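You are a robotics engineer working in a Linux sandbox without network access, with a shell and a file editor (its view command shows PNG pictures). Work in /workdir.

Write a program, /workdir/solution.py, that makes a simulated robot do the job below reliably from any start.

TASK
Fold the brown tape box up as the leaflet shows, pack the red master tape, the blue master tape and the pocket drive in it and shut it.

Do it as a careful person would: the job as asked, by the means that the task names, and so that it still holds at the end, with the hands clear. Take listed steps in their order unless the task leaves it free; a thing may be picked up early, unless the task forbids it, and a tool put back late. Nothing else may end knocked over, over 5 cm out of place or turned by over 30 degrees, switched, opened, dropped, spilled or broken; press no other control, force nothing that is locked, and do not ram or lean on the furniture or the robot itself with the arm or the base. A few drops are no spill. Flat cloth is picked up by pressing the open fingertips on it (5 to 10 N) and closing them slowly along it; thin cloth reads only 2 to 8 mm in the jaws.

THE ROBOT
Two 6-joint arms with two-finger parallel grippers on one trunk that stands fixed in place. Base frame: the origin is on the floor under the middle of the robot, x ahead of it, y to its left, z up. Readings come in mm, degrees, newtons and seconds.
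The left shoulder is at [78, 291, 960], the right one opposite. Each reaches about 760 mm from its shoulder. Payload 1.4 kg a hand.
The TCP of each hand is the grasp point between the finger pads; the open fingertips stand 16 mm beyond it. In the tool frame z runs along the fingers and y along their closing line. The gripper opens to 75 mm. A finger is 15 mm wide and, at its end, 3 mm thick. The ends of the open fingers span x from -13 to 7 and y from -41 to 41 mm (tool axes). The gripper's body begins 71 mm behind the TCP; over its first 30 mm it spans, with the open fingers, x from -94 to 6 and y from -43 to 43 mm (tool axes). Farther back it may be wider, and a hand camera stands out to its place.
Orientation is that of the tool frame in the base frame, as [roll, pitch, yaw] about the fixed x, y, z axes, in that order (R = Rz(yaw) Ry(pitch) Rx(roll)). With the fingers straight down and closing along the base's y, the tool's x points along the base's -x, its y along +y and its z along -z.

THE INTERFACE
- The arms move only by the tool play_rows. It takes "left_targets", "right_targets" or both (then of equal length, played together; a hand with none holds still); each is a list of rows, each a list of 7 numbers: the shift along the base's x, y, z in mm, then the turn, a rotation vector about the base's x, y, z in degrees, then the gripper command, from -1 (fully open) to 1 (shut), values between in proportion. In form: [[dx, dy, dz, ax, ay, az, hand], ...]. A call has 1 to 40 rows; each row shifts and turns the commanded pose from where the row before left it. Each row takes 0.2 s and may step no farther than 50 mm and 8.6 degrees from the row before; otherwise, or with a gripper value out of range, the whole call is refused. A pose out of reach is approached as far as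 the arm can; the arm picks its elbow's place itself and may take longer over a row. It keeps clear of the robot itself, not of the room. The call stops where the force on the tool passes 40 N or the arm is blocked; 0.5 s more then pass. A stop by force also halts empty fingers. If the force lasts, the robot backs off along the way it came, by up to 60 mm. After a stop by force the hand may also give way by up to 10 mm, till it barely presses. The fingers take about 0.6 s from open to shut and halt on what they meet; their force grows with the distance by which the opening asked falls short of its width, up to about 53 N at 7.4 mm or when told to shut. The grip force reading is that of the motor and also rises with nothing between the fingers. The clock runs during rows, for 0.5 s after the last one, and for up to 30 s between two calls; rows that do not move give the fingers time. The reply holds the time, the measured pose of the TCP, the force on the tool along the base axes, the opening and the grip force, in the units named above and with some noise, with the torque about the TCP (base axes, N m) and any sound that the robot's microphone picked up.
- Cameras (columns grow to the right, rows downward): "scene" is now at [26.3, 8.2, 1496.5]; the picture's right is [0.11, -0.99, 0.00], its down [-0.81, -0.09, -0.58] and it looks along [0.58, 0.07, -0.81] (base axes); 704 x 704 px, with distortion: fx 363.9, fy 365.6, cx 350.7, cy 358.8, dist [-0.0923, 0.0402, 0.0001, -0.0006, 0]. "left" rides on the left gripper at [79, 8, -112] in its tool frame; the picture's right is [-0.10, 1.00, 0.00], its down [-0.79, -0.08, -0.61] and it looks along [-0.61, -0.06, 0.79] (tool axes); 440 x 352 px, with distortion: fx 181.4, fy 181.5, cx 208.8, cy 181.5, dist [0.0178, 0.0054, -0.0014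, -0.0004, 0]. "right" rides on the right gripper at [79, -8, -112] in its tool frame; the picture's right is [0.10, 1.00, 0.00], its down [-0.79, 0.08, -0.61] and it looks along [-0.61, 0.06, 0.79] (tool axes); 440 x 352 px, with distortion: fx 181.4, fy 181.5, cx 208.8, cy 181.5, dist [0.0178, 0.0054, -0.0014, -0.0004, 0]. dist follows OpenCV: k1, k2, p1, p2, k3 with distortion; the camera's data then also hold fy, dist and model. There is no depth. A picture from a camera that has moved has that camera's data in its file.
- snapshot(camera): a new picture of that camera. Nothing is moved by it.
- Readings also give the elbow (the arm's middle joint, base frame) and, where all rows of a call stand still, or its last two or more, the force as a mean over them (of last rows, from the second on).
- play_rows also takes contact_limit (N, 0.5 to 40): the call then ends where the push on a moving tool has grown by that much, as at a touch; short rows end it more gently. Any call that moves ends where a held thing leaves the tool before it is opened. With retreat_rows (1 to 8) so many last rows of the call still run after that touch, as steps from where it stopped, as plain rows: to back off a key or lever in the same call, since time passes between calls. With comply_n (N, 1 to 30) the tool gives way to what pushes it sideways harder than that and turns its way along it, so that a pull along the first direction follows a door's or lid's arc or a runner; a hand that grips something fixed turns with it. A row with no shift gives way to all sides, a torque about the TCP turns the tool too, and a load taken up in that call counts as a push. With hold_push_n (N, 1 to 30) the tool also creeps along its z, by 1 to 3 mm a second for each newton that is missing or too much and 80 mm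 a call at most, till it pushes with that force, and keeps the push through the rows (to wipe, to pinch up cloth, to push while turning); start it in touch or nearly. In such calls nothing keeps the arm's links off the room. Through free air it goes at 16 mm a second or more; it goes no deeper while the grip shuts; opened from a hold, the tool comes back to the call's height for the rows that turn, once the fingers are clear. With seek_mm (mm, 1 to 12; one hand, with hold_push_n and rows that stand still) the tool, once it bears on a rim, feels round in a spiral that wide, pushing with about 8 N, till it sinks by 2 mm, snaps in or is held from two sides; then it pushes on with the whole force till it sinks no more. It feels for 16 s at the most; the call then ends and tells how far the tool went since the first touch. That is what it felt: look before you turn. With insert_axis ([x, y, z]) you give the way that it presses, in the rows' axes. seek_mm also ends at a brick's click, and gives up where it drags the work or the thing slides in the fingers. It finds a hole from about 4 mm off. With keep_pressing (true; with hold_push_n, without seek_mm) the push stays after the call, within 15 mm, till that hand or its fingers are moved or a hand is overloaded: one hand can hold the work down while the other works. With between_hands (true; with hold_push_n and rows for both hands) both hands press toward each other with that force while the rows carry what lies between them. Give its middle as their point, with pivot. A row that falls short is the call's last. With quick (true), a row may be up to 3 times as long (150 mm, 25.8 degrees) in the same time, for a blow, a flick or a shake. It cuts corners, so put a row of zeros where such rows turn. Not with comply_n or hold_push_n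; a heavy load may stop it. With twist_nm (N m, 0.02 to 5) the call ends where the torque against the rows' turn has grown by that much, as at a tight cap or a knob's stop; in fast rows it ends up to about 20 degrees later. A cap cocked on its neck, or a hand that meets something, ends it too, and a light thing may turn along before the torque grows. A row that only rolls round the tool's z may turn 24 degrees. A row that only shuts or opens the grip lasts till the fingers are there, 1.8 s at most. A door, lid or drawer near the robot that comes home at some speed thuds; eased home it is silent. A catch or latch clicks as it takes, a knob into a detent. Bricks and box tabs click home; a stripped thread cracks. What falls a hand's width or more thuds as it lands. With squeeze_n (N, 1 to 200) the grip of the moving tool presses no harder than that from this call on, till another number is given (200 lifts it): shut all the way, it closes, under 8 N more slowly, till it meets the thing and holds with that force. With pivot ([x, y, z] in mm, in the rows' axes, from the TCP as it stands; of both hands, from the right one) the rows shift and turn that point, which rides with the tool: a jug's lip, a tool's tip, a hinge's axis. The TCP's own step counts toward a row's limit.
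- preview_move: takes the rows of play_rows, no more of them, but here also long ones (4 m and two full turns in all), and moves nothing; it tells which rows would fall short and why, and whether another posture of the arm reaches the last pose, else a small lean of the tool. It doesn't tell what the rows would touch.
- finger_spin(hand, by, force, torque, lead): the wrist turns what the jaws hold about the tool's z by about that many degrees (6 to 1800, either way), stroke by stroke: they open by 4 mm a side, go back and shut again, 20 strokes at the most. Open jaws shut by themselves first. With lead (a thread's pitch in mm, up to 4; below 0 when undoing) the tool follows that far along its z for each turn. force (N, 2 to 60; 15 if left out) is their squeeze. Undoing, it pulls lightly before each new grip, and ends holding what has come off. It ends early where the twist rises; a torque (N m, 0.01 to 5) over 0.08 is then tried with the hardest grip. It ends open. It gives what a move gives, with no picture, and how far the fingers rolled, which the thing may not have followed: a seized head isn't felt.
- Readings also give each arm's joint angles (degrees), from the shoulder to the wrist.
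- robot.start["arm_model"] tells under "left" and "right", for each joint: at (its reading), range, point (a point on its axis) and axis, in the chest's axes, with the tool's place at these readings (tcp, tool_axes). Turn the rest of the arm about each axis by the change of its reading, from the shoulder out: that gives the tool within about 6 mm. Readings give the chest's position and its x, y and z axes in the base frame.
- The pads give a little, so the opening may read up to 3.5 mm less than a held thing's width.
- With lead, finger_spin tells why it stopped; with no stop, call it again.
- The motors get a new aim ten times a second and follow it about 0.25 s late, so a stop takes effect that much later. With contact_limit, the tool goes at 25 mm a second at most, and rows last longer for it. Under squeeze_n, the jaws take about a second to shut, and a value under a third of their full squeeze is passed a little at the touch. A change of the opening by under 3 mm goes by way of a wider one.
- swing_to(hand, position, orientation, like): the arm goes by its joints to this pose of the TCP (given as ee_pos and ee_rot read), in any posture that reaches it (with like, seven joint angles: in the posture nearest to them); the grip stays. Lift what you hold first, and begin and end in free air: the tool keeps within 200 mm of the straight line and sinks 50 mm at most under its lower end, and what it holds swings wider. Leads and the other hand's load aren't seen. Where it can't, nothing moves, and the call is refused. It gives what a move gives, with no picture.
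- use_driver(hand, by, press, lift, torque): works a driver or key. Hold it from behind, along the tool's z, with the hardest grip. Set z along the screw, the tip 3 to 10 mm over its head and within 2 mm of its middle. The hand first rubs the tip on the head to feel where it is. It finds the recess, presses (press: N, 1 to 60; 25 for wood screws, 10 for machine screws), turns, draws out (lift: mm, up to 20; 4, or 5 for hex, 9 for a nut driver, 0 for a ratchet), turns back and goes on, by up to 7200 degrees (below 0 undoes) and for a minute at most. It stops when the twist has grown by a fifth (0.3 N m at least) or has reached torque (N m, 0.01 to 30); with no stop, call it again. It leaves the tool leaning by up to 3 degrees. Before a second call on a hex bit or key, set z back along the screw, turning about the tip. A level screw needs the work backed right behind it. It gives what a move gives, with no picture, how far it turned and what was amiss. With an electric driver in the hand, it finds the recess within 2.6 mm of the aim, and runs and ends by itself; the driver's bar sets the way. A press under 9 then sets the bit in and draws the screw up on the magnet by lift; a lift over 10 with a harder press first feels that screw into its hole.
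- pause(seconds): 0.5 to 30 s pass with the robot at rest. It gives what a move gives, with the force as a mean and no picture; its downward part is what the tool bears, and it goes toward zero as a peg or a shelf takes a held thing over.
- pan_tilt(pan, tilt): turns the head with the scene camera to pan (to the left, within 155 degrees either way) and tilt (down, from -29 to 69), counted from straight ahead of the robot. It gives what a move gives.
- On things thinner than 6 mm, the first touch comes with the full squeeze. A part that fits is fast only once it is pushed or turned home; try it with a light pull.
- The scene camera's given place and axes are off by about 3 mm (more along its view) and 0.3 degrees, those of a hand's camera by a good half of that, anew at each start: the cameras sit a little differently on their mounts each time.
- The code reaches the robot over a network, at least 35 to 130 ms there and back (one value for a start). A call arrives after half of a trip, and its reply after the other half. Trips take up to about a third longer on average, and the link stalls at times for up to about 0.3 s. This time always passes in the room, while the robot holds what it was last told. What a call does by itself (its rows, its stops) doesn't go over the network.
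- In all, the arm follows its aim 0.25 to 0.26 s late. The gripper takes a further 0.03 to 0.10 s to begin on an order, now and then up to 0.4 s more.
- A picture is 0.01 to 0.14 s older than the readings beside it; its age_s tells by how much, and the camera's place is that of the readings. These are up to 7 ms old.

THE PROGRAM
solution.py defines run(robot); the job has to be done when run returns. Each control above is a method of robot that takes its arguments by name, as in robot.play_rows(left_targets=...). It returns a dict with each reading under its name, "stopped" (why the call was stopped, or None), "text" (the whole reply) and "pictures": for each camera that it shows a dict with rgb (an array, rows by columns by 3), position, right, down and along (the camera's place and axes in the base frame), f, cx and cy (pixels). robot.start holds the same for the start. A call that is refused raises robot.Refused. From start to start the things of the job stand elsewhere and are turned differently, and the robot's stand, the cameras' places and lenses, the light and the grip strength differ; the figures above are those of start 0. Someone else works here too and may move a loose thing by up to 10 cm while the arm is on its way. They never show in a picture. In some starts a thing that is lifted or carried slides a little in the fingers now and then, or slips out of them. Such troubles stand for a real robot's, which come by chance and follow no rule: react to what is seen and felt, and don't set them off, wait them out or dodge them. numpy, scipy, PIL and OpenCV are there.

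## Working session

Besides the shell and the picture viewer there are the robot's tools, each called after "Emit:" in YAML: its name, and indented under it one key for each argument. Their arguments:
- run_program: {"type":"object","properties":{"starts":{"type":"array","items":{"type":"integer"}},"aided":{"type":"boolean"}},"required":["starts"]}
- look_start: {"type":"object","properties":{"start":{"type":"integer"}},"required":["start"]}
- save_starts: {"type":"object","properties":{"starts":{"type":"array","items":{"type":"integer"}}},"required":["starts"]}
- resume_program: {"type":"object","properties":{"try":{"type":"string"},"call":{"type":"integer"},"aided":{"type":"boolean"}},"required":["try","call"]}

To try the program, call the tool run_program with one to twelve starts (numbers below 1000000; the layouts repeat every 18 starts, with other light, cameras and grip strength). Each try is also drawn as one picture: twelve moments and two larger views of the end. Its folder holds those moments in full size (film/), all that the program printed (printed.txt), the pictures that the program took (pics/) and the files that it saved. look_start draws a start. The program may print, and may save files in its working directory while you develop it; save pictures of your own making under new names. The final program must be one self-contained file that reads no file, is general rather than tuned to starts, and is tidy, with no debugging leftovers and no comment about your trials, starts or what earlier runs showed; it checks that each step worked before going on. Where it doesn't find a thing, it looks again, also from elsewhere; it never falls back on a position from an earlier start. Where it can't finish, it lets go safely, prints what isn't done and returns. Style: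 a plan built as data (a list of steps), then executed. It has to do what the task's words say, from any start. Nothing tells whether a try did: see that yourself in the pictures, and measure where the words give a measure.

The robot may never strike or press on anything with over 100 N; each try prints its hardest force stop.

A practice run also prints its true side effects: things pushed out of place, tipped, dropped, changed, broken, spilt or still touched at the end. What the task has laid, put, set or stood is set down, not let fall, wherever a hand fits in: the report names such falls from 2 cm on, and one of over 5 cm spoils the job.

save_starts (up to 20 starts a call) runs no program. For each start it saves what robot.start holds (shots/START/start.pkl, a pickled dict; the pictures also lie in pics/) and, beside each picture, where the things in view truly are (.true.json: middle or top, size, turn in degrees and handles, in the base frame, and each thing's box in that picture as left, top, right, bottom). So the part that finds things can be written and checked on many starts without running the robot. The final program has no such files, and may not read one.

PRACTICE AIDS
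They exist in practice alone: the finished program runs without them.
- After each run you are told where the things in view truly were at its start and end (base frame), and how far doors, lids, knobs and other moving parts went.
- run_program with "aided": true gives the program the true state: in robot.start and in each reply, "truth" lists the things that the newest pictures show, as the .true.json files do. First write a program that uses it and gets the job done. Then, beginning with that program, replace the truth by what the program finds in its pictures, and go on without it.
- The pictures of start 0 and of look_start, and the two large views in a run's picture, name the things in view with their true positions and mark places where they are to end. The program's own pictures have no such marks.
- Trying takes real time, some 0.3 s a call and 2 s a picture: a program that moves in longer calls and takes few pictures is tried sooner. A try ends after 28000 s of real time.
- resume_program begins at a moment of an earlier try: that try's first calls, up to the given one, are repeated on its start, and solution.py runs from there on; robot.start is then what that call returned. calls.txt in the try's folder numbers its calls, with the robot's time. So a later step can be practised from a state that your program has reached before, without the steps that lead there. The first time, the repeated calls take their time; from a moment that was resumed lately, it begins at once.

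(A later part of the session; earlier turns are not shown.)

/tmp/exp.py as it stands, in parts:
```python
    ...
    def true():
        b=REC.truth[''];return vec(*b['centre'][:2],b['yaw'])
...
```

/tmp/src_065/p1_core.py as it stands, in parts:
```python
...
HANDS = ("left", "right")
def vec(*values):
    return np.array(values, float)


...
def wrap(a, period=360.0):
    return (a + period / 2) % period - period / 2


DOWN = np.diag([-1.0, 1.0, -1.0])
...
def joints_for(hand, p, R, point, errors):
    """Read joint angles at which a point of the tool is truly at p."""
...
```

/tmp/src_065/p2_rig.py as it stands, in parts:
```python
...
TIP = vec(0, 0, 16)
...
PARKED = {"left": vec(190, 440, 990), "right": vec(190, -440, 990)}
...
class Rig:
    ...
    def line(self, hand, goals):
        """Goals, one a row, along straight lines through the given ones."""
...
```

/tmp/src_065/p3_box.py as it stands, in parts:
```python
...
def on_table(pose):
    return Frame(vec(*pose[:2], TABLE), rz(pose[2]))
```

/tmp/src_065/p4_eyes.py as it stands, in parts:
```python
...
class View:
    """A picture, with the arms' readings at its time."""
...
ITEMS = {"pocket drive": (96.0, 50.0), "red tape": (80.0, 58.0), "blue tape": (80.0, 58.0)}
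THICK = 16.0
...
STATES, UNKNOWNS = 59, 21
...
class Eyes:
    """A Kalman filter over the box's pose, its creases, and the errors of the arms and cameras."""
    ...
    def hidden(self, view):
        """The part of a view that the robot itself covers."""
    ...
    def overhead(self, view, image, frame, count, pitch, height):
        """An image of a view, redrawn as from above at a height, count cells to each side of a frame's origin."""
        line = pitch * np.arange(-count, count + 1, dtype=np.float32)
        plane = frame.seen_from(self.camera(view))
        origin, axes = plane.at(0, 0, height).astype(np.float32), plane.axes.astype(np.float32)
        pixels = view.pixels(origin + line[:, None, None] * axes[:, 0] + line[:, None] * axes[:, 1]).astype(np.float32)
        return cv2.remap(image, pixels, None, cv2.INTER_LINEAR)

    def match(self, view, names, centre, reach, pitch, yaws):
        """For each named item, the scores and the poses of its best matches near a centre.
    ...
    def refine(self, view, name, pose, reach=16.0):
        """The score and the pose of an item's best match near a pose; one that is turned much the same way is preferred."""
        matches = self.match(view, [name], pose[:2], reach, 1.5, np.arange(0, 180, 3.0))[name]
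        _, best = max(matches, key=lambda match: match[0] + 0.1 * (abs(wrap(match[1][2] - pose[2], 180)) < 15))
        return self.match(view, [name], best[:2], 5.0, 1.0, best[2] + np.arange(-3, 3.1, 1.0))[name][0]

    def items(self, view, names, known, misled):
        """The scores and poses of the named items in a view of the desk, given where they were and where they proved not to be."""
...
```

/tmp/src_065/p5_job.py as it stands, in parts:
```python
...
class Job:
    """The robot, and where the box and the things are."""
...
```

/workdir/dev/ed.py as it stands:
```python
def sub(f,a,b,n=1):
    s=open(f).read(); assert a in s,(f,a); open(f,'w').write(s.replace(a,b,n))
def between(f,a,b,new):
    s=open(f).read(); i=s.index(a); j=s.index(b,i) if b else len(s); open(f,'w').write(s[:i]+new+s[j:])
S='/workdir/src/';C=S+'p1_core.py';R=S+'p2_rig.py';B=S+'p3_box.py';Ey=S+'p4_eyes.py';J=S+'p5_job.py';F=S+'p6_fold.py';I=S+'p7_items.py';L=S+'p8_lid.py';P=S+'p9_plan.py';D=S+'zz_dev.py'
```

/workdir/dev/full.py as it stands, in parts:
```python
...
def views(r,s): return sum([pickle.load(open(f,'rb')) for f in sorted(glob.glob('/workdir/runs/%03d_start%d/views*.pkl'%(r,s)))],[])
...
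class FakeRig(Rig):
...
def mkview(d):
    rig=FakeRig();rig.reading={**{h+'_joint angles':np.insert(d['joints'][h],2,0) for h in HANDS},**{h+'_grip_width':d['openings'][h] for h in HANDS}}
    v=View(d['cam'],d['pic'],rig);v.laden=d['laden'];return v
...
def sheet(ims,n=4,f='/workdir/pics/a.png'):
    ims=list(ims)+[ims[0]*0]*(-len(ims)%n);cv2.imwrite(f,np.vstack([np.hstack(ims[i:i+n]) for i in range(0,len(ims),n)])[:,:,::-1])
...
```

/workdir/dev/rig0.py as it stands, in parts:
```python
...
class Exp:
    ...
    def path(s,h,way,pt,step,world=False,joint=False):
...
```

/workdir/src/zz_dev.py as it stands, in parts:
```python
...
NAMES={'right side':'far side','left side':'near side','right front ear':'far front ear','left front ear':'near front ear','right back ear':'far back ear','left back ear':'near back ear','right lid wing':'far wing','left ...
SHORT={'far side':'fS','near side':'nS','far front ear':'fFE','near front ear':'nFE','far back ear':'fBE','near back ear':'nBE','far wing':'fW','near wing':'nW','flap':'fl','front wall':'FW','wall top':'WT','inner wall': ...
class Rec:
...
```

View /workdir/runs/068_start199/pics/1238_scene.png

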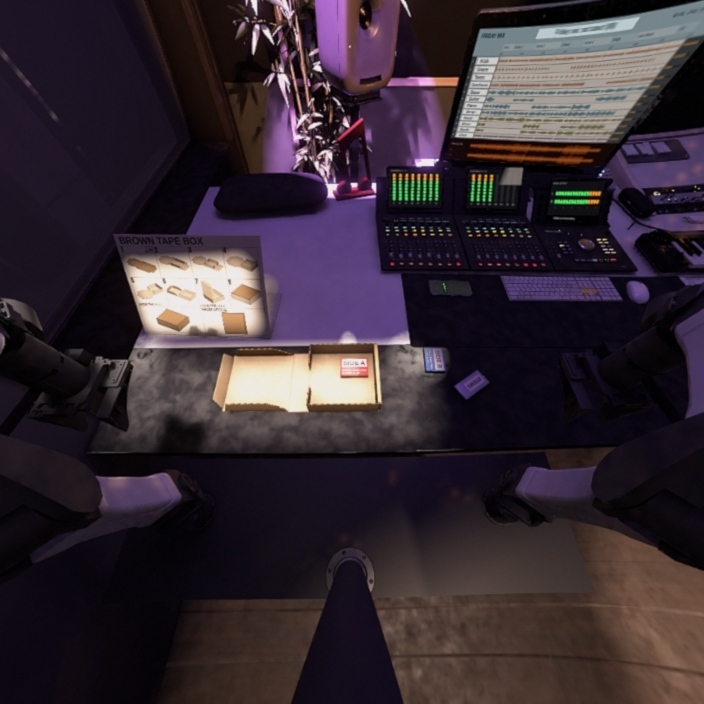

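View /workdir/runs/068_start198/pics/1138_scene.png

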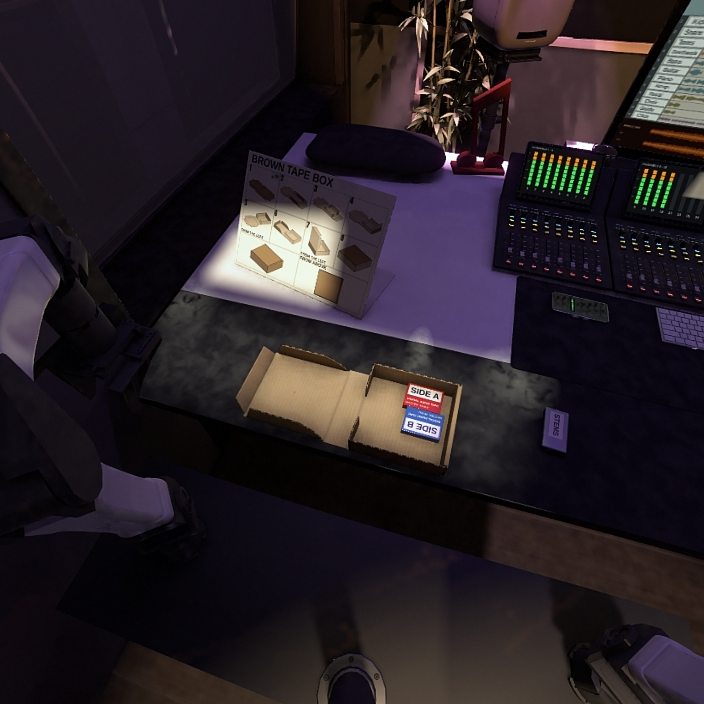

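```bash
cd /workdir; cat > dev/png.py <<'E'
import sys;sys.path.insert(0,'/workdir/dev')
from full import *
import json
def parked():
    return {h:joints_for(h,PARKED[h],DOWN,TIP,np.zeros(12)) for h in HANDS}
def load(f):
    p=json.load(open(f[:-4]+'.json'));p={k:np.array(v,float) if k in('position','right','down','along') else v for k,v in p.items()}
    p['rgb']=cv2.imread(f)[:,:,::-1].copy()
    return mkview(dict(cam='scene',pic=p,joints=parked(),openings={h:75 for h in HANDS},laden={h:False for h in HANDS}))
def distinct(ms,n=4):
    o=[]
    for s,p in ms:
        if all(np.hypot(*(p[:2]-q[:2]))>30 for _,q in o): o.append((s,p))
        if len(o)==n: break
    return o
if __name__=='__main__':
  for f in sys.argv[1:]:
    v=load(f);E=Eyes(FakeRig());import time;t=time.time()
    M=E.match(v,list(ITEMS),vec(500,-170),380,2.5,np.arange(0,180,6.));print(f,'%.1fs'%(time.time()-t))
    for n in ITEMS: print(' ',n,[('%.2f'%s,p.round().tolist(),'%.2f'%E.refine(v,n,p)[0]) for s,p in distinct(M[n])])
E
ls runs/068_start199/pics | grep scene.png | sort -n | tr '\n' ' '; echo; ls runs/068_start198/pics | grep scene.png | sort -n | tr '\n' ' '; python3 dev/png.py runs/068_start199/pics/1238_scene.png runs/068_start198/pics/1138_scene.png runs/068_start198/pics/645_scene.png
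```

```text
000_scene.png 003_scene.png 019_scene.png 022_scene.png 036_scene.png 052_scene.png 065_scene.png 069_scene.png 082_scene.png 086_scene.png 101_scene.png 111_scene.png 114_scene.png 126_scene.png 139_scene.png 151_scene.png 162_scene.png 173_scene.png 176_scene.png 188_scene.png 201_scene.png 213_scene.png 225_scene.png 236_scene.png 246_scene.png 293_scene.png 301_scene.png 354_scene.png 362_scene.png 370_scene.png 373_scene.png 384_scene.png 395_scene.png 407_scene.png 418_scene.png 423_scene.png 433_scene.png 443_scene.png 446_scene.png 457_scene.png 469_scene.png 480_scene.png 496_scene.png 499_scene.png 509_scene.png 514_scene.png 525_scene.png 537_scene.png 548_scene.png 558_scene.png 561_scene.png 580_scene.png 586_scene.png 594_scene.png 600_scene.png 608_scene.png 618_scene.png 624_scene.png 632_scene.png 642_scene.png 648_scene.png 652_scene.png 659_scene.png 667_scene.png 673_scene.png 681_scene.png 686_scene.png 689_scene.png 699_scene.png 709_scene.png 715_scene.png 723_scene.png 729_scene.png 737_scene.png 743_scene.png 751_scene.png 761_scene.png 765_scene.png 775_scene.png 781_scene.png 789_scene.png 794_scene.png 797_scene.png 803_scene.png 811_scene.png 817_scene.png 825_scene.png 831_scene.png 839_scene.png 845_scene.png 853_scene.png 859_scene.png 867_scene.png 873_scene.png 881_scene.png 887_scene.png 895_scene.png 901_scene.png 909_scene.png 914_scene.png 917_scene.png 927_scene.png 933_scene.png 941_scene.png 947_scene.png 955_scene.png 961_scene.png 969_scene.png 975_scene.png 983_scene.png 989_scene.png 997_scene.png 1003_scene.png 1011_scene.png 1017_scene.png 1025_scene.png 1030_scene.png 1033_scene.png 1039_scene.png 1047_scene.png 1053_scene.png 1064_scene.png 1074_scene.png 1080_scene.png 1088_scene.png 1094_scene.png 1102_scene.png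 1108_scene.png 1116_scene.png 1122_scene.png 1130_scene.png 1135_scene.png 1138_scene.png 1144_scene.png 1152_scene.png 1162_scene.png 1168_scene.png 1176_scene.png 1182_scene.png 1190_scene.png 1196_scene.png 1204_scene.png 1210_scene.png 1218_scene.png 1224_scene.png 1232_scene.png 1238_scene.png 1246_scene.png 
000_scene.png 003_scene.png 019_scene.png 022_scene.png 036_scene.png 053_scene.png 068_scene.png 081_scene.png 094_scene.png 111_scene.png 121_scene.png 124_scene.png 138_scene.png 150_scene.png 163_scene.png 177_scene.png 196_scene.png 199_scene.png 212_scene.png 223_scene.png 226_scene.png 238_scene.png 250_scene.png 261_scene.png 272_scene.png 286_scene.png 296_scene.png 306_scene.png 349_scene.png 357_scene.png 409_scene.png 417_scene.png 425_scene.png 428_scene.png 439_scene.png 450_scene.png 462_scene.png 473_scene.png 483_scene.png 493_scene.png 496_scene.png 507_scene.png 519_scene.png 536_scene.png 546_scene.png 556_scene.png 559_scene.png 571_scene.png 582_scene.png 592_scene.png 595_scene.png 614_scene.png 624_scene.png 645_scene.png 648_scene.png 658_scene.png 668_scene.png 674_scene.png 682_scene.png 686_scene.png 692_scene.png 696_scene.png 700_scene.png 708_scene.png 714_scene.png 718_scene.png 729_scene.png 739_scene.png 745_scene.png 753_scene.png 758_scene.png 766_scene.png 769_scene.png 779_scene.png 789_scene.png 795_scene.png 803_scene.png 807_scene.png 817_scene.png 827_scene.png 837_scene.png 843_scene.png 855_scene.png 860_scene.png 863_scene.png 869_scene.png 877_scene.png 887_scene.png 897_scene.png 903_scene.png 911_scene.png 917_scene.png 925_scene.png 935_scene.png 945_scene.png 951_scene.png 959_scene.png 964_scene.png 967_scene.png 977_scene.png 987_scene.png 993_scene.png 1001_scene.png 1007_scene.png 1015_scene.png 1025_scene.png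 1031_scene.png 1038_scene.png 1045_scene.png 1051_scene.png 1054_scene.png 1060_scene.png 1064_scene.png 1071_scene.png 1075_scene.png 1083_scene.png 1089_scene.png 1100_scene.png 1106_scene.png 1114_scene.png 1120_scene.png 1127_scene.png 1131_scene.png 1138_scene.png 1142_scene.png 1150_scene.png 1154_scene.png runs/068_start199/pics/1238_scene.png 0.8s
  pocket drive [('0.68', [381.0, -355.0, 126.0], '0.67'), ('0.47', [440.0, -28.0, 84.0], '0.43'), ('0.36', [507.0, 153.0, 78.0], '0.36'), ('0.36', [509.0, 214.0, 72.0], '0.31')]
  red tape [('0.57', [440.0, -15.0, 90.0], '0.63'), ('0.31', [424.0, -65.0, 156.0], '0.31'), ('0.29', [453.0, -51.0, 114.0], '0.35'), ('0.18', [462.0, -255.0, 0.0], '0.20')]
  blue tape [('0.41', [377.0, -357.0, 120.0], '0.38'), ('0.19', [465.0, -219.0, 174.0], '0.21'), ('0.19', [361.0, -312.0, 102.0], '0.21'), ('0.17', [438.0, -255.0, 72.0], '0.18')]
runs/068_start198/pics/1138_scene.png 0.8s
  pocket drive [('0.53', [414.0, -26.0, 96.0], '0.52'), ('0.50', [445.0, -22.0, 90.0], '0.58'), ('0.47', [470.0, -290.0, 174.0], '0.49'), ('0.44', [475.0, -50.0, 0.0], '0.43')]
  red tape [('0.54', [465.0, -12.0, 90.0], '0.51'), ('0.45', [425.0, -15.0, 90.0], '0.53'), ('0.40', [442.0, -48.0, 84.0], '0.42'), ('0.36', [474.0, -45.0, 114.0], '0.41')]
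  blue tape [('0.51', [410.0, -15.0, 90.0], '0.53'), ('0.45', [447.0, -14.0, 108.0], '0.45'), ('0.35', [474.0, -295.0, 156.0], '0.32'), ('0.24', [406.0, -52.0, 102.0], '0.47')]
runs/068_start198/pics/645_scene.png 0.8s
  pocket drive [('0.59', [412.0, -25.0, 90.0], '0.67'), ('0.51', [350.0, -25.0, 90.0], '0.56'), ('0.47', [464.0, -332.0, 6.0], '0.45'), ('0.46', [435.0, -5.0, 0.0], '0.47')]
  red tape [('0.56', [415.0, -18.0, 90.0], '0.59'), ('0.51', [450.0, -50.0, 90.0], '0.47'), ('0.49', [451.0, -17.0, 84.0], '0.48'), ('0.39', [397.0, -47.0, 30.0], '0.36')]
  blue tape [('0.59', [380.0, -18.0, 90.0], '0.65'), ('0.48', [418.0, -15.0, 96.0], '0.53'), ('0.42', [466.0, -333.0, 24.0], '0.38'), ('0.19', [444.0, -308.0, 60.0], '0.19')]
```

```bash
cd /workdir; python3 - <<'E'
import cv2,numpy as np
o=[]
for n in (22,246,558,1238):
    im=cv2.imread('runs/068_start199/pics/%03d_scene.png'%n)[320:430,330:520];o.append(cv2.resize(((im/255.)**.7*255).astype('uint8'),None,fx=3.5,fy=3.5,interpolation=cv2.INTER_CUBIC))
cv2.imwrite('pics/a.png',np.vstack([np.hstack(o[:2]),np.hstack(o[2:])]))
E
python3 dev/png.py runs/068_start199/pics/{022,246,558}_scene.png | grep -v red
```

```text
runs/068_start199/pics/022_scene.png 0.8s
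  pocket drive [('0.55', [663.0, -80.0, 18.0], '0.55'), ('0.42', [508.0, -86.0, 54.0], '0.39'), ('0.39', [318.0, -232.0, 96.0], '0.38'), ('0.34', [465.0, 55.0, 0.0], '0.39')]
  blue tape [('0.54', [515.0, -82.0, 54.0], '0.55'), ('0.33', [512.0, -45.0, 90.0], '0.33'), ('0.33', [479.0, -111.0, 36.0], '0.33'), ('0.31', [480.0, -52.0, 84.0], '0.27')]
runs/068_start199/pics/246_scene.png 0.8s
  pocket drive [('0.65', [402.0, -338.0, 0.0], '0.65'), ('0.43', [461.0, -229.0, 174.0], '0.47'), ('0.40', [458.0, -273.0, 150.0], '0.40'), ('0.39', [320.0, -227.0, 96.0], '0.36')]
  blue tape [('0.34', [449.0, -223.0, 18.0], '0.33'), ('0.31', [402.0, -331.0, 24.0], '0.33'), ('0.20', [434.0, -322.0, 48.0], '0.23'), ('0.19', [437.0, -190.0, 168.0], '0.20')]
runs/068_start199/pics/558_scene.png 0.8s
  pocket drive [('0.66', [402.0, -338.0, 0.0], '0.65'), ('0.43', [461.0, -229.0, 174.0], '0.47'), ('0.40', [457.0, -272.0, 144.0], '0.42'), ('0.39', [320.0, -227.0, 96.0], '0.35')]
  blue tape [('0.34', [449.0, -223.0, 18.0], '0.33'), ('0.31', [400.0, -332.0, 24.0], '0.33'), ('0.20', [425.0, -196.0, 6.0], '0.20'), ('0.20', [434.0, -322.0, 48.0], '0.22')]
```

View /workdir/pics/a.png

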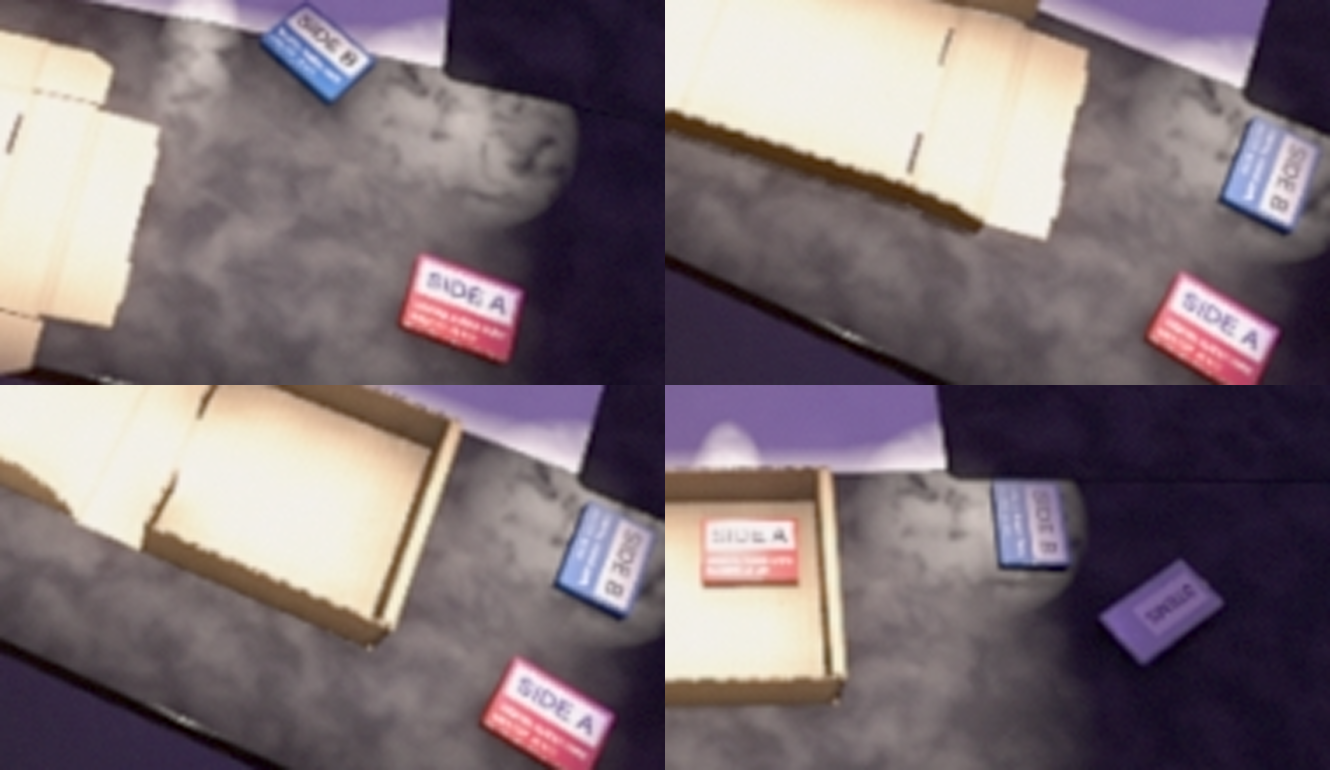

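```bash
cd /workdir; ls shots | wc -l; ls -d runs/*/views00.pkl | cut -d/ -f2 | cut -d_ -f1 | sort | uniq -c | tr '\n' ' '; python3 - <<'E'
import json
t=json.load(open('/workdir/shots/3/pics/000_scene.true.json'))
print([ (x['name'],x.get('centre'),x.get('yaw')) for x in t['things'] if 'box' not in x['name']])
E
du -sh runs; df -h /workdir | tail -1; head -c 600 runs/068_start199/calls.txt; tail -5 runs/068_start199/printed.txt
```

```text
18
      4 050       6 051       6 052       6 053       4 054       4 055       6 056      12 057       6 058      12 059      12 060      12 061       8 062      12 063       6 064       2 067       1 069       1 070       1 071       1 072       1 073 [('master tape', [390.0, -104.0, 758.0], 150.0), ('master tape', [473.0, -275.0, 758.0], 6.0), ('pocket drive', [512.0, -102.0, 758.0], -81.0)]
17G	runs
/dev/vda        252G   19G   64G  23% /
1 2.8 s play_rows
2 3.9 s pause
3 3.9 s snapshot
4 7.9 s play_rows
5 9.0 s pause
6 9.1 s snapshot
7 10.2 s pause
8 10.3 s snapshot
9 15.8 s play_rows
10 16.8 s pause
11 16.9 s snapshot
12 18.0 s pause
13 18.1 s snapshot
14 22.0 s play_rows
15 23.1 s pause
16 23.2 s snapshot
17 25.0 s play_rows
18 26.1 s pause
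19 26.1 s snapshot
20 34.3 s play_rows
21 35.3 s pause
22 35.4 s snapshot
23 39.6 s play_rows
24 43.4 s play_rows
25 45.0 s play_rows
26 46.5 s play_rows
27 52.8 s play_rows
28 53.9 s pause
29 53.9 s snapshot
30 58.9 s play_rows
31 60.0 s pause
32 60.0 s snapshot
33 61.6 s play_rows
34 63trouble: the blue tape could not be picked up
trouble: the blue tape could not be picked up
trouble: the blue tape could not be picked up
trouble: the blue tape could not be picked up
Not done: pack the blue tape; pack the pocket drive; press the front wall home; shut the lid (the blue tape could not be picked up).
```

```bash
cd /workdir; cat > dev/coll.py <<'E'
import sys;sys.path.insert(0,'/workdir/dev')
from full import *
from multiprocessing import Pool
def one(a):
    out=[];seen=[]
    try: V=views(*a)
    except Exception as e: return out
    for d in V:
        if d['cam']!='scene' or not d.get('items') or not (d.get('item') or d.get('tag')=='overview') or len(d['state'])!=STATES: continue
        T=[t for t in d['items'] if t.get('tilt',0)<5 and t['centre'][2]<765]
        if len(T)!=3 or any(d['laden'].values()): continue
        key=np.array([t['centre'][:2] for t in T]).ravel()
        if any(np.abs(key-k).max()<8 for k in seen): continue
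        seen.append(key)
        out.append(dict(tag=(a,d['n']),**{k:d[k] for k in('cam','pic','joints','openings','laden','state','truth')},items=T))
    return out
if __name__=='__main__':
    A=[tuple(int(x) for x in re.findall(r'\d+',f.split('/')[-2])) for f in sorted(glob.glob('/workdir/runs/0*/views00.pkl'))]
    A=[a for a in A if 53<=a[0]<=67]
    O=sum(Pool(2).map(one,A,1),[]);print(len(O),len({o['tag'][0][1] for o in O}));pickle.dump(O,open('/tmp/itemviews.pkl','wb'))
    print(O[0]['items'])
E
time python3 dev/coll.py
```

```text
603 81
[{'name': 'master tape', 'centre': [379.0, -229.0, 758.0], 'size': [80.0, 58.0, 16.0], 'yaw': -100.0, 'tilt': 0, 'foot_top_z': [750.0, 766.0]}, {'name': 'master tape', 'centre': [735.0, -82.0, 758.0], 'size': [80.0, 58.0, 16.0], 'yaw': -60.0, 'tilt': 0, 'foot_top_z': [750.0, 766.0]}, {'name': 'pocket drive', 'centre': [519.0, -97.0, 758.0], 'size': [96.0, 50.0, 16.0], 'yaw': 22.0, 'tilt': 0, 'foot_top_z': [750.0, 766.0]}]
real	0m28.846s
user	0m3.700s
sys	0m3.850s
```

Emit:
save_starts:
  starts: [180,181,182,183,184,185,186,187,188,189,190,191,192,193,194,195,196,197,198,199]

```text
shots/180: start.pkl, pics/000_scene.true.json, pics/000_right.true.json, pics/000_left.true.json
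shots/181: start.pkl, pics/000_scene.true.json, pics/000_right.true.json, pics/000_left.true.json
shots/182: start.pkl, pics/000_scene.true.json, pics/000_right.true.json, pics/000_left.true.json
shots/183: start.pkl, pics/000_scene.true.json, pics/000_right.true.json, pics/000_left.true.json
shots/184: start.pkl, pics/000_scene.true.json, pics/000_right.true.json, pics/000_left.true.json
shots/185: start.pkl, pics/000_scene.true.json, pics/000_right.true.json, pics/000_left.true.json
shots/186: start.pkl, pics/000_scene.true.json, pics/000_right.true.json, pics/000_left.true.json
shots/187: start.pkl, pics/000_scene.true.json, pics/000_right.true.json, pics/000_left.true.json
shots/188: start.pkl, pics/000_scene.true.json, pics/000_right.true.json, pics/000_left.true.json
shots/189: start.pkl, pics/000_scene.true.json, pics/000_right.true.json, pics/000_left.true.json
shots/190: start.pkl, pics/000_scene.true.json, pics/000_right.true.json, pics/000_left.true.json
shots/191: start.pkl, pics/000_scene.true.json, pics/000_right.true.json, pics/000_left.true.json
shots/192: start.pkl, pics/000_scene.true.json, pics/000_right.true.json, pics/000_left.true.json
shots/193: start.pkl, pics/000_scene.true.json, pics/000_right.true.json, pics/000_left.true.json
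shots/194: start.pkl, pics/000_scene.true.json, pics/000_right.true.json, pics/000_left.true.json
shots/195: start.pkl, pics/000_scene.true.json, pics/000_right.true.json, pics/000_left.true.json
shots/196: start.pkl, pics/000_scene.true.json, pics/000_right.true.json, pics/000_left.true.json
shots/197: start.pkl, pics/000_scene.true.json, pics/000_right.true.json, pics/000_left.true.json
shots/198: start.pkl, pics/000_scene.true.json, pics/000_right.true.json, pics/000_left.true.json
shots/199: start.pkl, pics/000_scene.true.json, pics/000_right.true.json, pics/000_left.true.json
```

```bash
cd /workdir; cat > dev/feat.py <<'E'
import sys;sys.path.insert(0,'/workdir/dev')
from full import *
O=pickle.load(open('/tmp/itemviews.pkl','rb'));P=[]
for d in O:
    E=Eyes(FakeRig());E.state[:]=d['state'];v=mkview(d);hid=E.hidden(v)
    img=np.dstack([v.rgb,1-hid]).astype('f')
    for k,t in enumerate(d['items']):
        pose=vec(*t['centre'][:2],t['yaw'])
        p=E.overhead(v,img,on_table(pose),40,1.5,THICK+t['centre'][2]-758)
        P.append((d['tag'],'drive' if 'drive' in t['name'] else 'tape',k,pose,p))
pickle.dump(P,open('/tmp/patches.pkl','wb'))
def mean(p,x0,x1,y0,y1): return p[int(40+x0/1.5):int(40+x1/1.5)+1,int(40+y0/1.5):int(40+y1/1.5)+1].reshape(-1,4).mean(0)
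rows=[]
for tag,n,k,pose,p in P:
    L=np.dstack([np.log(p[...,:3]+20),p[...,3]]);a,b=mean(L,-25,25,8,20),mean(L,-25,25,-20,-8)
    if min(a[3],b[3])>.95: rows.append((n,k,a,b))
for n in('tape','drive'):
  for k in range(3):
    R=[(a,b) for m,j,a,b in rows if m==n and j==k]
    if R:
        a,b=np.array(R).transpose(1,0,2);q=lambda x:np.percentile(x,[0,2,10,50,90,98,100]).round(2).tolist()
        print(n,k,len(R));print('  light a-b',q(a[:,:3].sum(1)-b[:,:3].sum(1)));print('  tint b-a',q(b[:,0]-b[:,1]-a[:,0]+a[:,1]));print('  b R-G',q(b[:,0]-b[:,1]),' b B-R',q(b[:,2]-b[:,0]))
E
python3 dev/feat.py
```

```text
tape 0 603
  light a-b [-0.25, 0.02, 0.28, 0.73, 1.56, 2.07, 2.44]
  tint b-a [-0.04, 0.01, 0.3, 0.52, 0.67, 0.8, 0.83]
  b R-G [0.0, 0.14, 0.38, 0.66, 0.77, 0.84, 0.94]  b B-R [-1.08, -0.88, -0.72, -0.45, -0.14, 0.06, 0.19]
tape 1 603
  light a-b [-1.12, -0.46, -0.11, 0.39, 1.05, 1.36, 4.97]
  tint b-a [-0.4, -0.35, -0.29, -0.21, -0.12, -0.01, 0.16]
  b R-G [-0.32, -0.26, -0.22, -0.1, 0.08, 0.23, 0.32]  b B-R [-0.69, -0.5, 0.32, 0.51, 0.71, 0.79, 0.82]
drive 2 603
  light a-b [-1.98, -1.13, -0.57, 0.01, 0.65, 1.26, 2.1]
  tint b-a [-0.11, -0.04, -0.02, 0.0, 0.03, 0.09, 0.13]
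  b R-G [-0.04, -0.0, 0.01, 0.13, 0.25, 0.28, 0.35]  b B-R [-0.7, -0.5, -0.08, 0.02, 0.29, 0.32, 0.35]
```

```bash
cd /workdir; python3 - <<'E'
import sys;sys.path.insert(0,'dev')
from png import *
o=[]
for n in (624,645,648,668,718,1138):
    v=load('runs/068_start198/pics/%03d_scene.png'%n);E=Eyes(FakeRig())
    im=E.overhead(v,v.rgb,on_table((410,0,0)),140,1.,19)[::-1,::-1]
    im=cv2.resize(((np.clip(im,0,255)/255.)**.7*255).astype('uint8'),None,fx=1.5,fy=1.5);cv2.putText(im,str(n),(5,20),0,.7,(255,255,0),2);o.append(im)
sheet(o,3)
E
sed -n 626,650p runs/068_start198/calls.txt | tr '\n' ';'; cat runs/068_start198/printed.txt | cut -c1-200 | head -5
```

```text
626 1221.8 s play_rows;627 1223.4 s play_rows;628 1225.2 s play_rows;629 1227.0 s play_rows;630 1230.0 s play_rows;631 1231.1 s pause;632 1231.1 s snapshot;633 1237.8 s play_rows;634 1238.9 s pause;635 1238.9 s snapshot;636 1242.2 s play_rows;637 1243.3 s pause;638 1243.3 s snapshot;639 1249.6 s play_rows;640 1251.0 s play_rows;641 1252.4 s play_rows;642 1254.5 s play_rows;643 1256.7 s play_rows;644 1259.9 s play_rows;645 1261.0 s pause;646 1261.0 s snapshot;647 1266.1 s pan_tilt;648 1267.1 s play_rows;649 1268.1 s pause;650 1268.2 s snapshot;trouble: a move was stopped: stopped in row 8 (right hand): the held thing left the tool; the commanded pose is now the measured one
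trouble: the blue tape could not be picked up
trouble: the blue tape could not be picked up
trouble: the blue tape could not be picked up
trouble: the blue tape could not be picked up
```

View /workdir/pics/a.png

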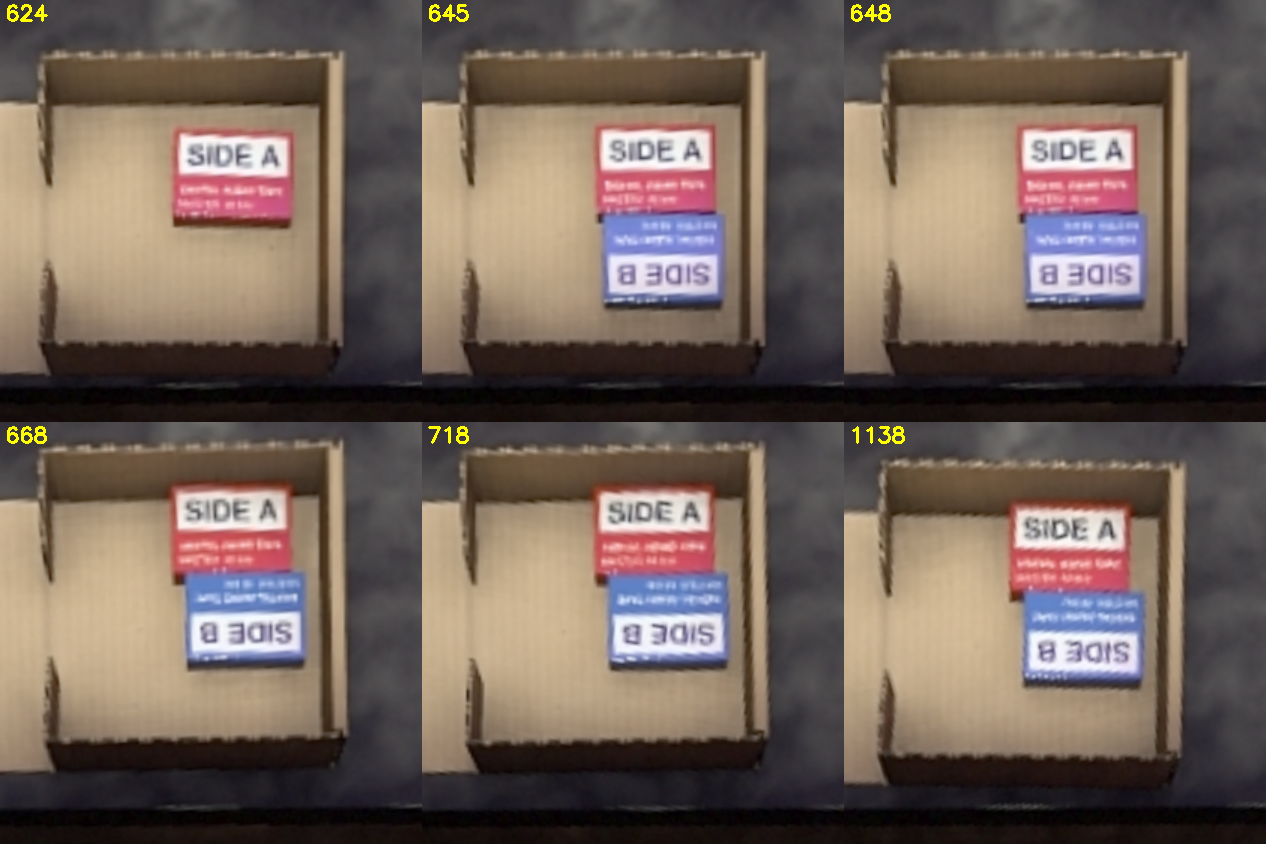

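```bash
cd /workdir; cp src/p6_fold.py /tmp/p6_exp.py; cp /tmp/src_065/p6_fold.py src/p6_fold.py; cat > dev/its2.py <<'E'
import sys;sys.path.insert(0,'/workdir/dev')
from full import *
import json
from multiprocessing import Pool
NM=['red tape','blue tape','pocket drive']
def cases():
    O=pickle.load(open('/tmp/itemviews.pkl','rb'));P=pickle.load(open('/tmp/patches.pkl','rb'));C=[]
    mean=lambda p,y0,y1:np.log(p[23:58,int(40+y0/1.5):int(40+y1/1.5)+1,:3]+20).mean((0,1))
    for i,d in enumerate(O):
        p=P[3*i+1][4];a,b=mean(p,8,20),mean(p,-20,-8)
        if i%6==0 or (a.sum()-b.sum()<-.2 or b[0]-b[1]-a[0]+a[1]>-.08) and i%2==0: C.append(d)
    return C
def run(d):
    if isinstance(d,int):
        st=pickle.load(open('/workdir/shots/%d/start.pkl'%d,'rb'));j=Job(types.SimpleNamespace(start=st));v=View('scene',st['pictures']['scene'],j.rig);E=j.eyes;tag=d
        T=[t for t in json.load(open('/workdir/shots/%d/pics/000_scene.true.json'%d))['things'] if t['name'] in('master tape','pocket drive')]
        if len(T)<3: return tag,[]
    else: E=Eyes(FakeRig());E.state[:]=d['state'];v=mkview(d);T=d['items'];tag=d['tag']
    hid=E.hidden(v)
    if any(E.overhead(v,hid.astype('f'),on_table((*t['centre'][:2],0)),3,12.,16).max()>0 for t in T): return tag,[]
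    F=E.items(v,NM,{},{n:[] for n in ITEMS})
    return tag,[(n,F[n][0],F[n][1],np.r_[F[n][1][:2]-t['centre'][:2],wrap(F[n][1][2]-t['yaw'],180)]) for n,t in zip(NM,T)]
if __name__=='__main__':
    cv2.setNumThreads(1);R=Pool(2).map(run,cases()+list(range(180,200)),4);pickle.dump(R,open('/tmp/its_%s.pkl'%sys.argv[1],'wb'))
    R=[r for r in R if r[1]];print(len(R),'views')
    for k,n in enumerate(NM):
        s=np.array([r[1][k][1] for r in R]);e=np.array([r[1][k][3] for r in R]);d=np.hypot(*e[:,:2].T)
        print(n,'score',np.percentile(s,[0,3,10,50]).round(2).tolist(),'far',(d>30).sum(),'off',((d>12)&(d<=30)).sum(),'turned',((d<=12)&(abs(e[:,2])>14)).sum())
    for tag,o in R:
        for n,s,p,e in o:
            if np.hypot(*e[:2])>30 or s<.3: print(tag,n,'%.2f'%s,p.round(),e.round())
E
time python3 dev/its2.py old
```

```text
131 views
red tape score [-0.0, 0.14, 0.44, 0.63] far 15 off 3 turned 0
blue tape score [-0.38, 0.0, 0.34, 0.59] far 14 off 7 turned 1
pocket drive score [0.3, 0.34, 0.42, 0.57] far 10 off 4 turned 1
((53, 63), 734) red tape 0.21 [617. 198.  78.] [177. 221. -13.]
((53, 63), 734) blue tape 0.00 [ 646. -364.  101.] [ 284. -339.   11.]
((53, 63), 734) pocket drive 0.30 [ 436. -253.   78.] [  41. -312.   79.]
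((56, 73), 600) red tape -0.00 [551. 272. 115.] [117. 291.  25.]
((56, 73), 600) blue tape -0.02 [ 549. -205.   51.] [ 190. -187.  -39.]
((56, 73), 600) pocket drive 0.32 [ 509. -124.  118.] [ 116. -185.  -61.]
((56, 77), 640) red tape 0.29 [291. -60.  60.] [-141.  -38.  -29.]
((56, 77), 640) blue tape 0.02 [ 648. -232.   93.] [ 292. -206.    5.]
((56, 77), 640) pocket drive 0.31 [ 583. -193.   83.] [ 190. -251.   84.]
((56, 78), 633) red tape 0.10 [363. -80.  33.] [-95. -58. -56.]
((56, 78), 633) blue tape -0.03 [ 701. -257.   53.] [ 317. -239.  -36.]
((56, 80), 698) red tape 0.16 [657. 324.  18.] [216. 354. -70.]
((56, 80), 698) blue tape 0.10 [ 689. -318.   83.] [ 324. -288.   -4.]
((56, 80), 698) pocket drive 0.42 [ 503. -114.  175.] [ 104. -167.   -4.]
((57, 102), 572) red tape 0.14 [643. 146.   2.] [212. 247. -88.]
((57, 102), 572) blue tape 0.04 [ 552. -305.   55.] [ 199. -208.  -33.]
((57, 102), 572) pocket drive 0.30 [361.  46.  24.] [-29.  60.  25.]
((57, 99), 651) blue tape 0.29 [355. -14.  89.] [0. 2. 0.]
((57, 99), 709) red tape 0.33 [ 471. -181.  161.] [ 37. -84.  71.]
((57, 99), 709) blue tape -0.38 [ 645. -379.   72.] [ 291. -283.  -18.]
((57, 99), 709) pocket drive 0.35 [ 376. -183.    5.] [ -17. -166.    5.]
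((61, 146), 583) red tape 0.16 [759. 178.  11.] [312. 274. -78.]
((61, 146), 583) blue tape 0.11 [ 559. -260.  180.] [ 190. -165.  -88.]
((61, 146), 583) pocket drive 0.42 [693. 223. 104.] [285. 233. -76.]
((61, 149), 671) red tape 0.18 [ 326. -179.   14.] [-108.  -85.  -73.]
((61, 149), 671) blue tape 0.07 [ 664. -171.  168.] [305. -76.  78.]
((61, 149), 671) pocket drive 0.35 [375. -95.   8.] [-21. -85.   9.]
((62, 147), 680) red tape 0.07 [660. 268.  28.] [222. 367. -61.]
((62, 147), 680) blue tape 0.07 [ 642. -198.   48.] [281. -98. -43.]
((62, 157), 686) red tape 0.27 [ 335. -103.  106.] [-107.   -6.   18.]
((62, 157), 686) blue tape -0.13 [ 470. -618.  134.] [ 105. -524.   48.]
((62, 157), 686) pocket drive 0.37 [ 355. -144.   84.] [ -45. -134.   84.]
((62, 158), 551) red tape 0.11 [738. 165. 177.] [302. 248.  87.]
((62, 158), 551) blue tape 0.06 [ 545. -335.   87.] [ 185. -252.   -4.]
((64, 6), 694) red tape 0.47 [413. -90.  88.] [-45.  -2.  -2.]
((64, 7), 526) red tape 0.49 [394. -17.  89.] [-33.   0.   0.]
((64, 7), 526) blue tape 0.52 [353. -46.  88.] [  2. -31.  -1.]
((67, 193), 488) red tape 0.51 [394. -17.  88.] [-48.   0.  -2.]
((67, 193), 488) blue tape 0.38 [341. -46.  22.] [-22. -32. -62.]
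((67, 193), 488) pocket drive 0.39 [435. -57.   2.] [-156.  212.  -56.]
real	1m11.457s
user	2m17.763s
sys	0m2.302s
```

```bash
cd /workdir; python3 - <<'E'
import sys;sys.path.insert(0,'dev')
from ed import *
sub('dev/its2.py',"        if i%6==0 or","        if d['truth'].get('back wall',0)>20: continue\n        if i%5==0 or")
E
python3 dev/its2.py old; python3 - <<'E'
import sys;sys.path.insert(0,'/workdir/dev')
from full import *
P=pickle.load(open('/tmp/patches.pkl','rb'));O=pickle.load(open('/tmp/itemviews.pkl','rb'))
def mean(p,y0,y1): return p[23:58,int(40+y0/1.5):int(40+y1/1.5)+1].mean((0,1))
import matplotlib;matplotlib.use('Agg');import matplotlib.pyplot as plt
fig,ax=plt.subplots(1,3,figsize=(15,5))
for k,c in enumerate('rbk'):
    R=[]
    for i,d in enumerate(O):
        if d['truth'].get('back wall',0)>20: continue
        p=P[3*i+k][4];L=np.dstack([np.log(p[...,:3]+20+4*np.maximum(p[...,:3]-235,0)),p[...,3]]);a,b=mean(L,8,20),mean(L,-20,-8)
        if min(a[3],b[3])>.95: R.append((a,b))
    a,b=np.array(R).transpose(1,0,2)
    for (l,bo),col in (((a,b),c),((b,a),{'r':'orange','b':'c','k':'gray'}[c])):
        d=bo-l
        ax[0].plot(d[:,0]-d[:,1],d[:,2]-d[:,0],'.',color=col,ms=3);ax[1].plot(bo[:,0]-bo[:,1],bo[:,2]-bo[:,0],'.',color=col,ms=3);ax[2].plot(d[:,0]-d[:,1],l[:,0]-l[:,1],'.',color=col,ms=3)
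for x,t in zip(ax,('dRG,dBR','body RG,BR','dRG,label RG')): x.grid();x.set_title(t)
plt.tight_layout();plt.savefig('/workdir/pics/a.png',dpi=85)
E
```

```text
138 views
red tape score [0.37, 0.45, 0.51, 0.64] far 8 off 4 turned 0
blue tape score [0.27, 0.34, 0.44, 0.61] far 4 off 12 turned 1
pocket drive score [0.38, 0.42, 0.45, 0.55] far 5 off 3 turned 5
((59, 111), 519) red tape 0.53 [390. -18.  90.] [-40.   2.   0.]
((59, 111), 519) blue tape 0.27 [ 390. -337.  141.] [  37. -316.   51.]
((59, 111), 519) pocket drive 0.47 [460. -27.  90.] [ 81. 323. -88.]
((59, 116), 92) pocket drive 0.42 [499.  84. 110.] [ -7. 166.   3.]
((59, 121), 584) red tape 0.37 [385. -94.  99.] [-46.  -0.  11.]
((59, 122), 566) red tape 0.57 [388. -18.  91.] [-44.   2.   6.]
((59, 123), 604) pocket drive 0.38 [ 426. -146.  155.] [  35. -139.  -25.]
((62, 158), 523) red tape 0.55 [392. -92.  90.] [-44.  -0.   0.]
((62, 158), 523) blue tape 0.40 [ 353. -125.   35.] [ -7. -32. -56.]
((64, 3), 528) red tape 0.48 [396. -20.  82.] [-41.   4.  -9.]
((64, 3), 528) blue tape 0.33 [ 389. -335.  146.] [  30. -314.   54.]
((64, 3), 528) pocket drive 0.47 [467. -30.  96.] [ 85. 319. -85.]
((64, 4), 598) red tape 0.44 [ 452. -122.   98.] [ 19. -26.  10.]
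((64, 6), 694) red tape 0.47 [413. -90.  88.] [-45.  -2.  -2.]
((67, 193), 488) red tape 0.51 [394. -17.  88.] [-48.   0.  -2.]
((67, 193), 488) blue tape 0.38 [341. -46.  22.] [-22. -32. -62.]
((67, 193), 488) pocket drive 0.39 [435. -57.   2.] [-156.  212.  -56.]Traceback (most recent call last):
  File "<stdin>", line 5, in <module>
ModuleNotFoundError: No module named 'matplotlib'
```

View /workdir/pics/a.png

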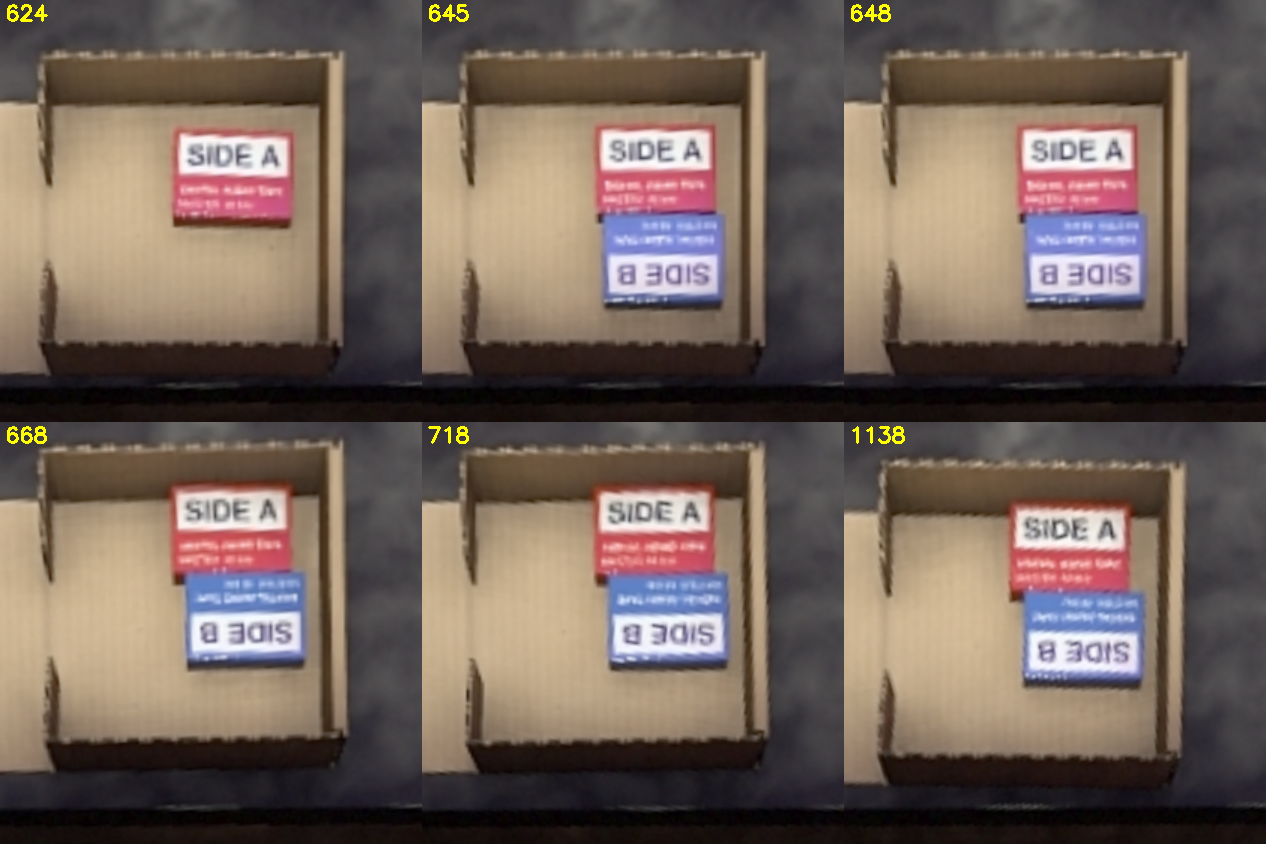

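```bash
cd /workdir; python3 - <<'E'
import sys;sys.path.insert(0,'/workdir/dev')
from full import *
P=pickle.load(open('/tmp/patches.pkl','rb'));O=pickle.load(open('/tmp/itemviews.pkl','rb'))
def mean(p,y0,y1): return p[23:58,int(40+y0/1.5):int(40+y1/1.5)+1].mean((0,1))
ims=[np.full((440,440,3),255,'uint8') for _ in range(3)]
for im,t in zip(ims,('dRG,dBR','body RG,BR','dRG,label RG')):
    for g in np.arange(-1,1.01,.2):
        c=int(220+200*g);col=(120,)*3 if abs(g)<.01 else (220,)*3;cv2.line(im,(c,0),(c,440),col);cv2.line(im,(0,c),(440,c),col)
    cv2.putText(im,t+' grid .2',(5,15),0,.5,(0,0,0))
for k,cols in enumerate((((255,0,0),(255,170,0)),((0,0,255),(0,200,200)),((0,0,0),(130,130,130)))):
    for i,d in enumerate(O):
        if d['truth'].get('back wall',0)>20: continue
        p=P[3*i+k][4];L=np.dstack([np.log(p[...,:3]+20+4*np.maximum(p[...,:3]-235,0)),p[...,3]]);a,b=mean(L,8,20),mean(L,-20,-8)
        if min(a[3],b[3])<.95: continue
        for (l,bo),col in zip(((a,b),(b,a)),cols):
            d=bo-l
            for im,(x,y) in zip(ims,((d[0]-d[1],d[2]-d[0]),(bo[0]-bo[1],bo[2]-bo[0]),(d[0]-d[1],l[0]-l[1]))): cv2.circle(im,(int(220+200*x),int(220-200*y)),1,col,-1)
sheet(ims,3)
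E
```

```text
(no output)
```

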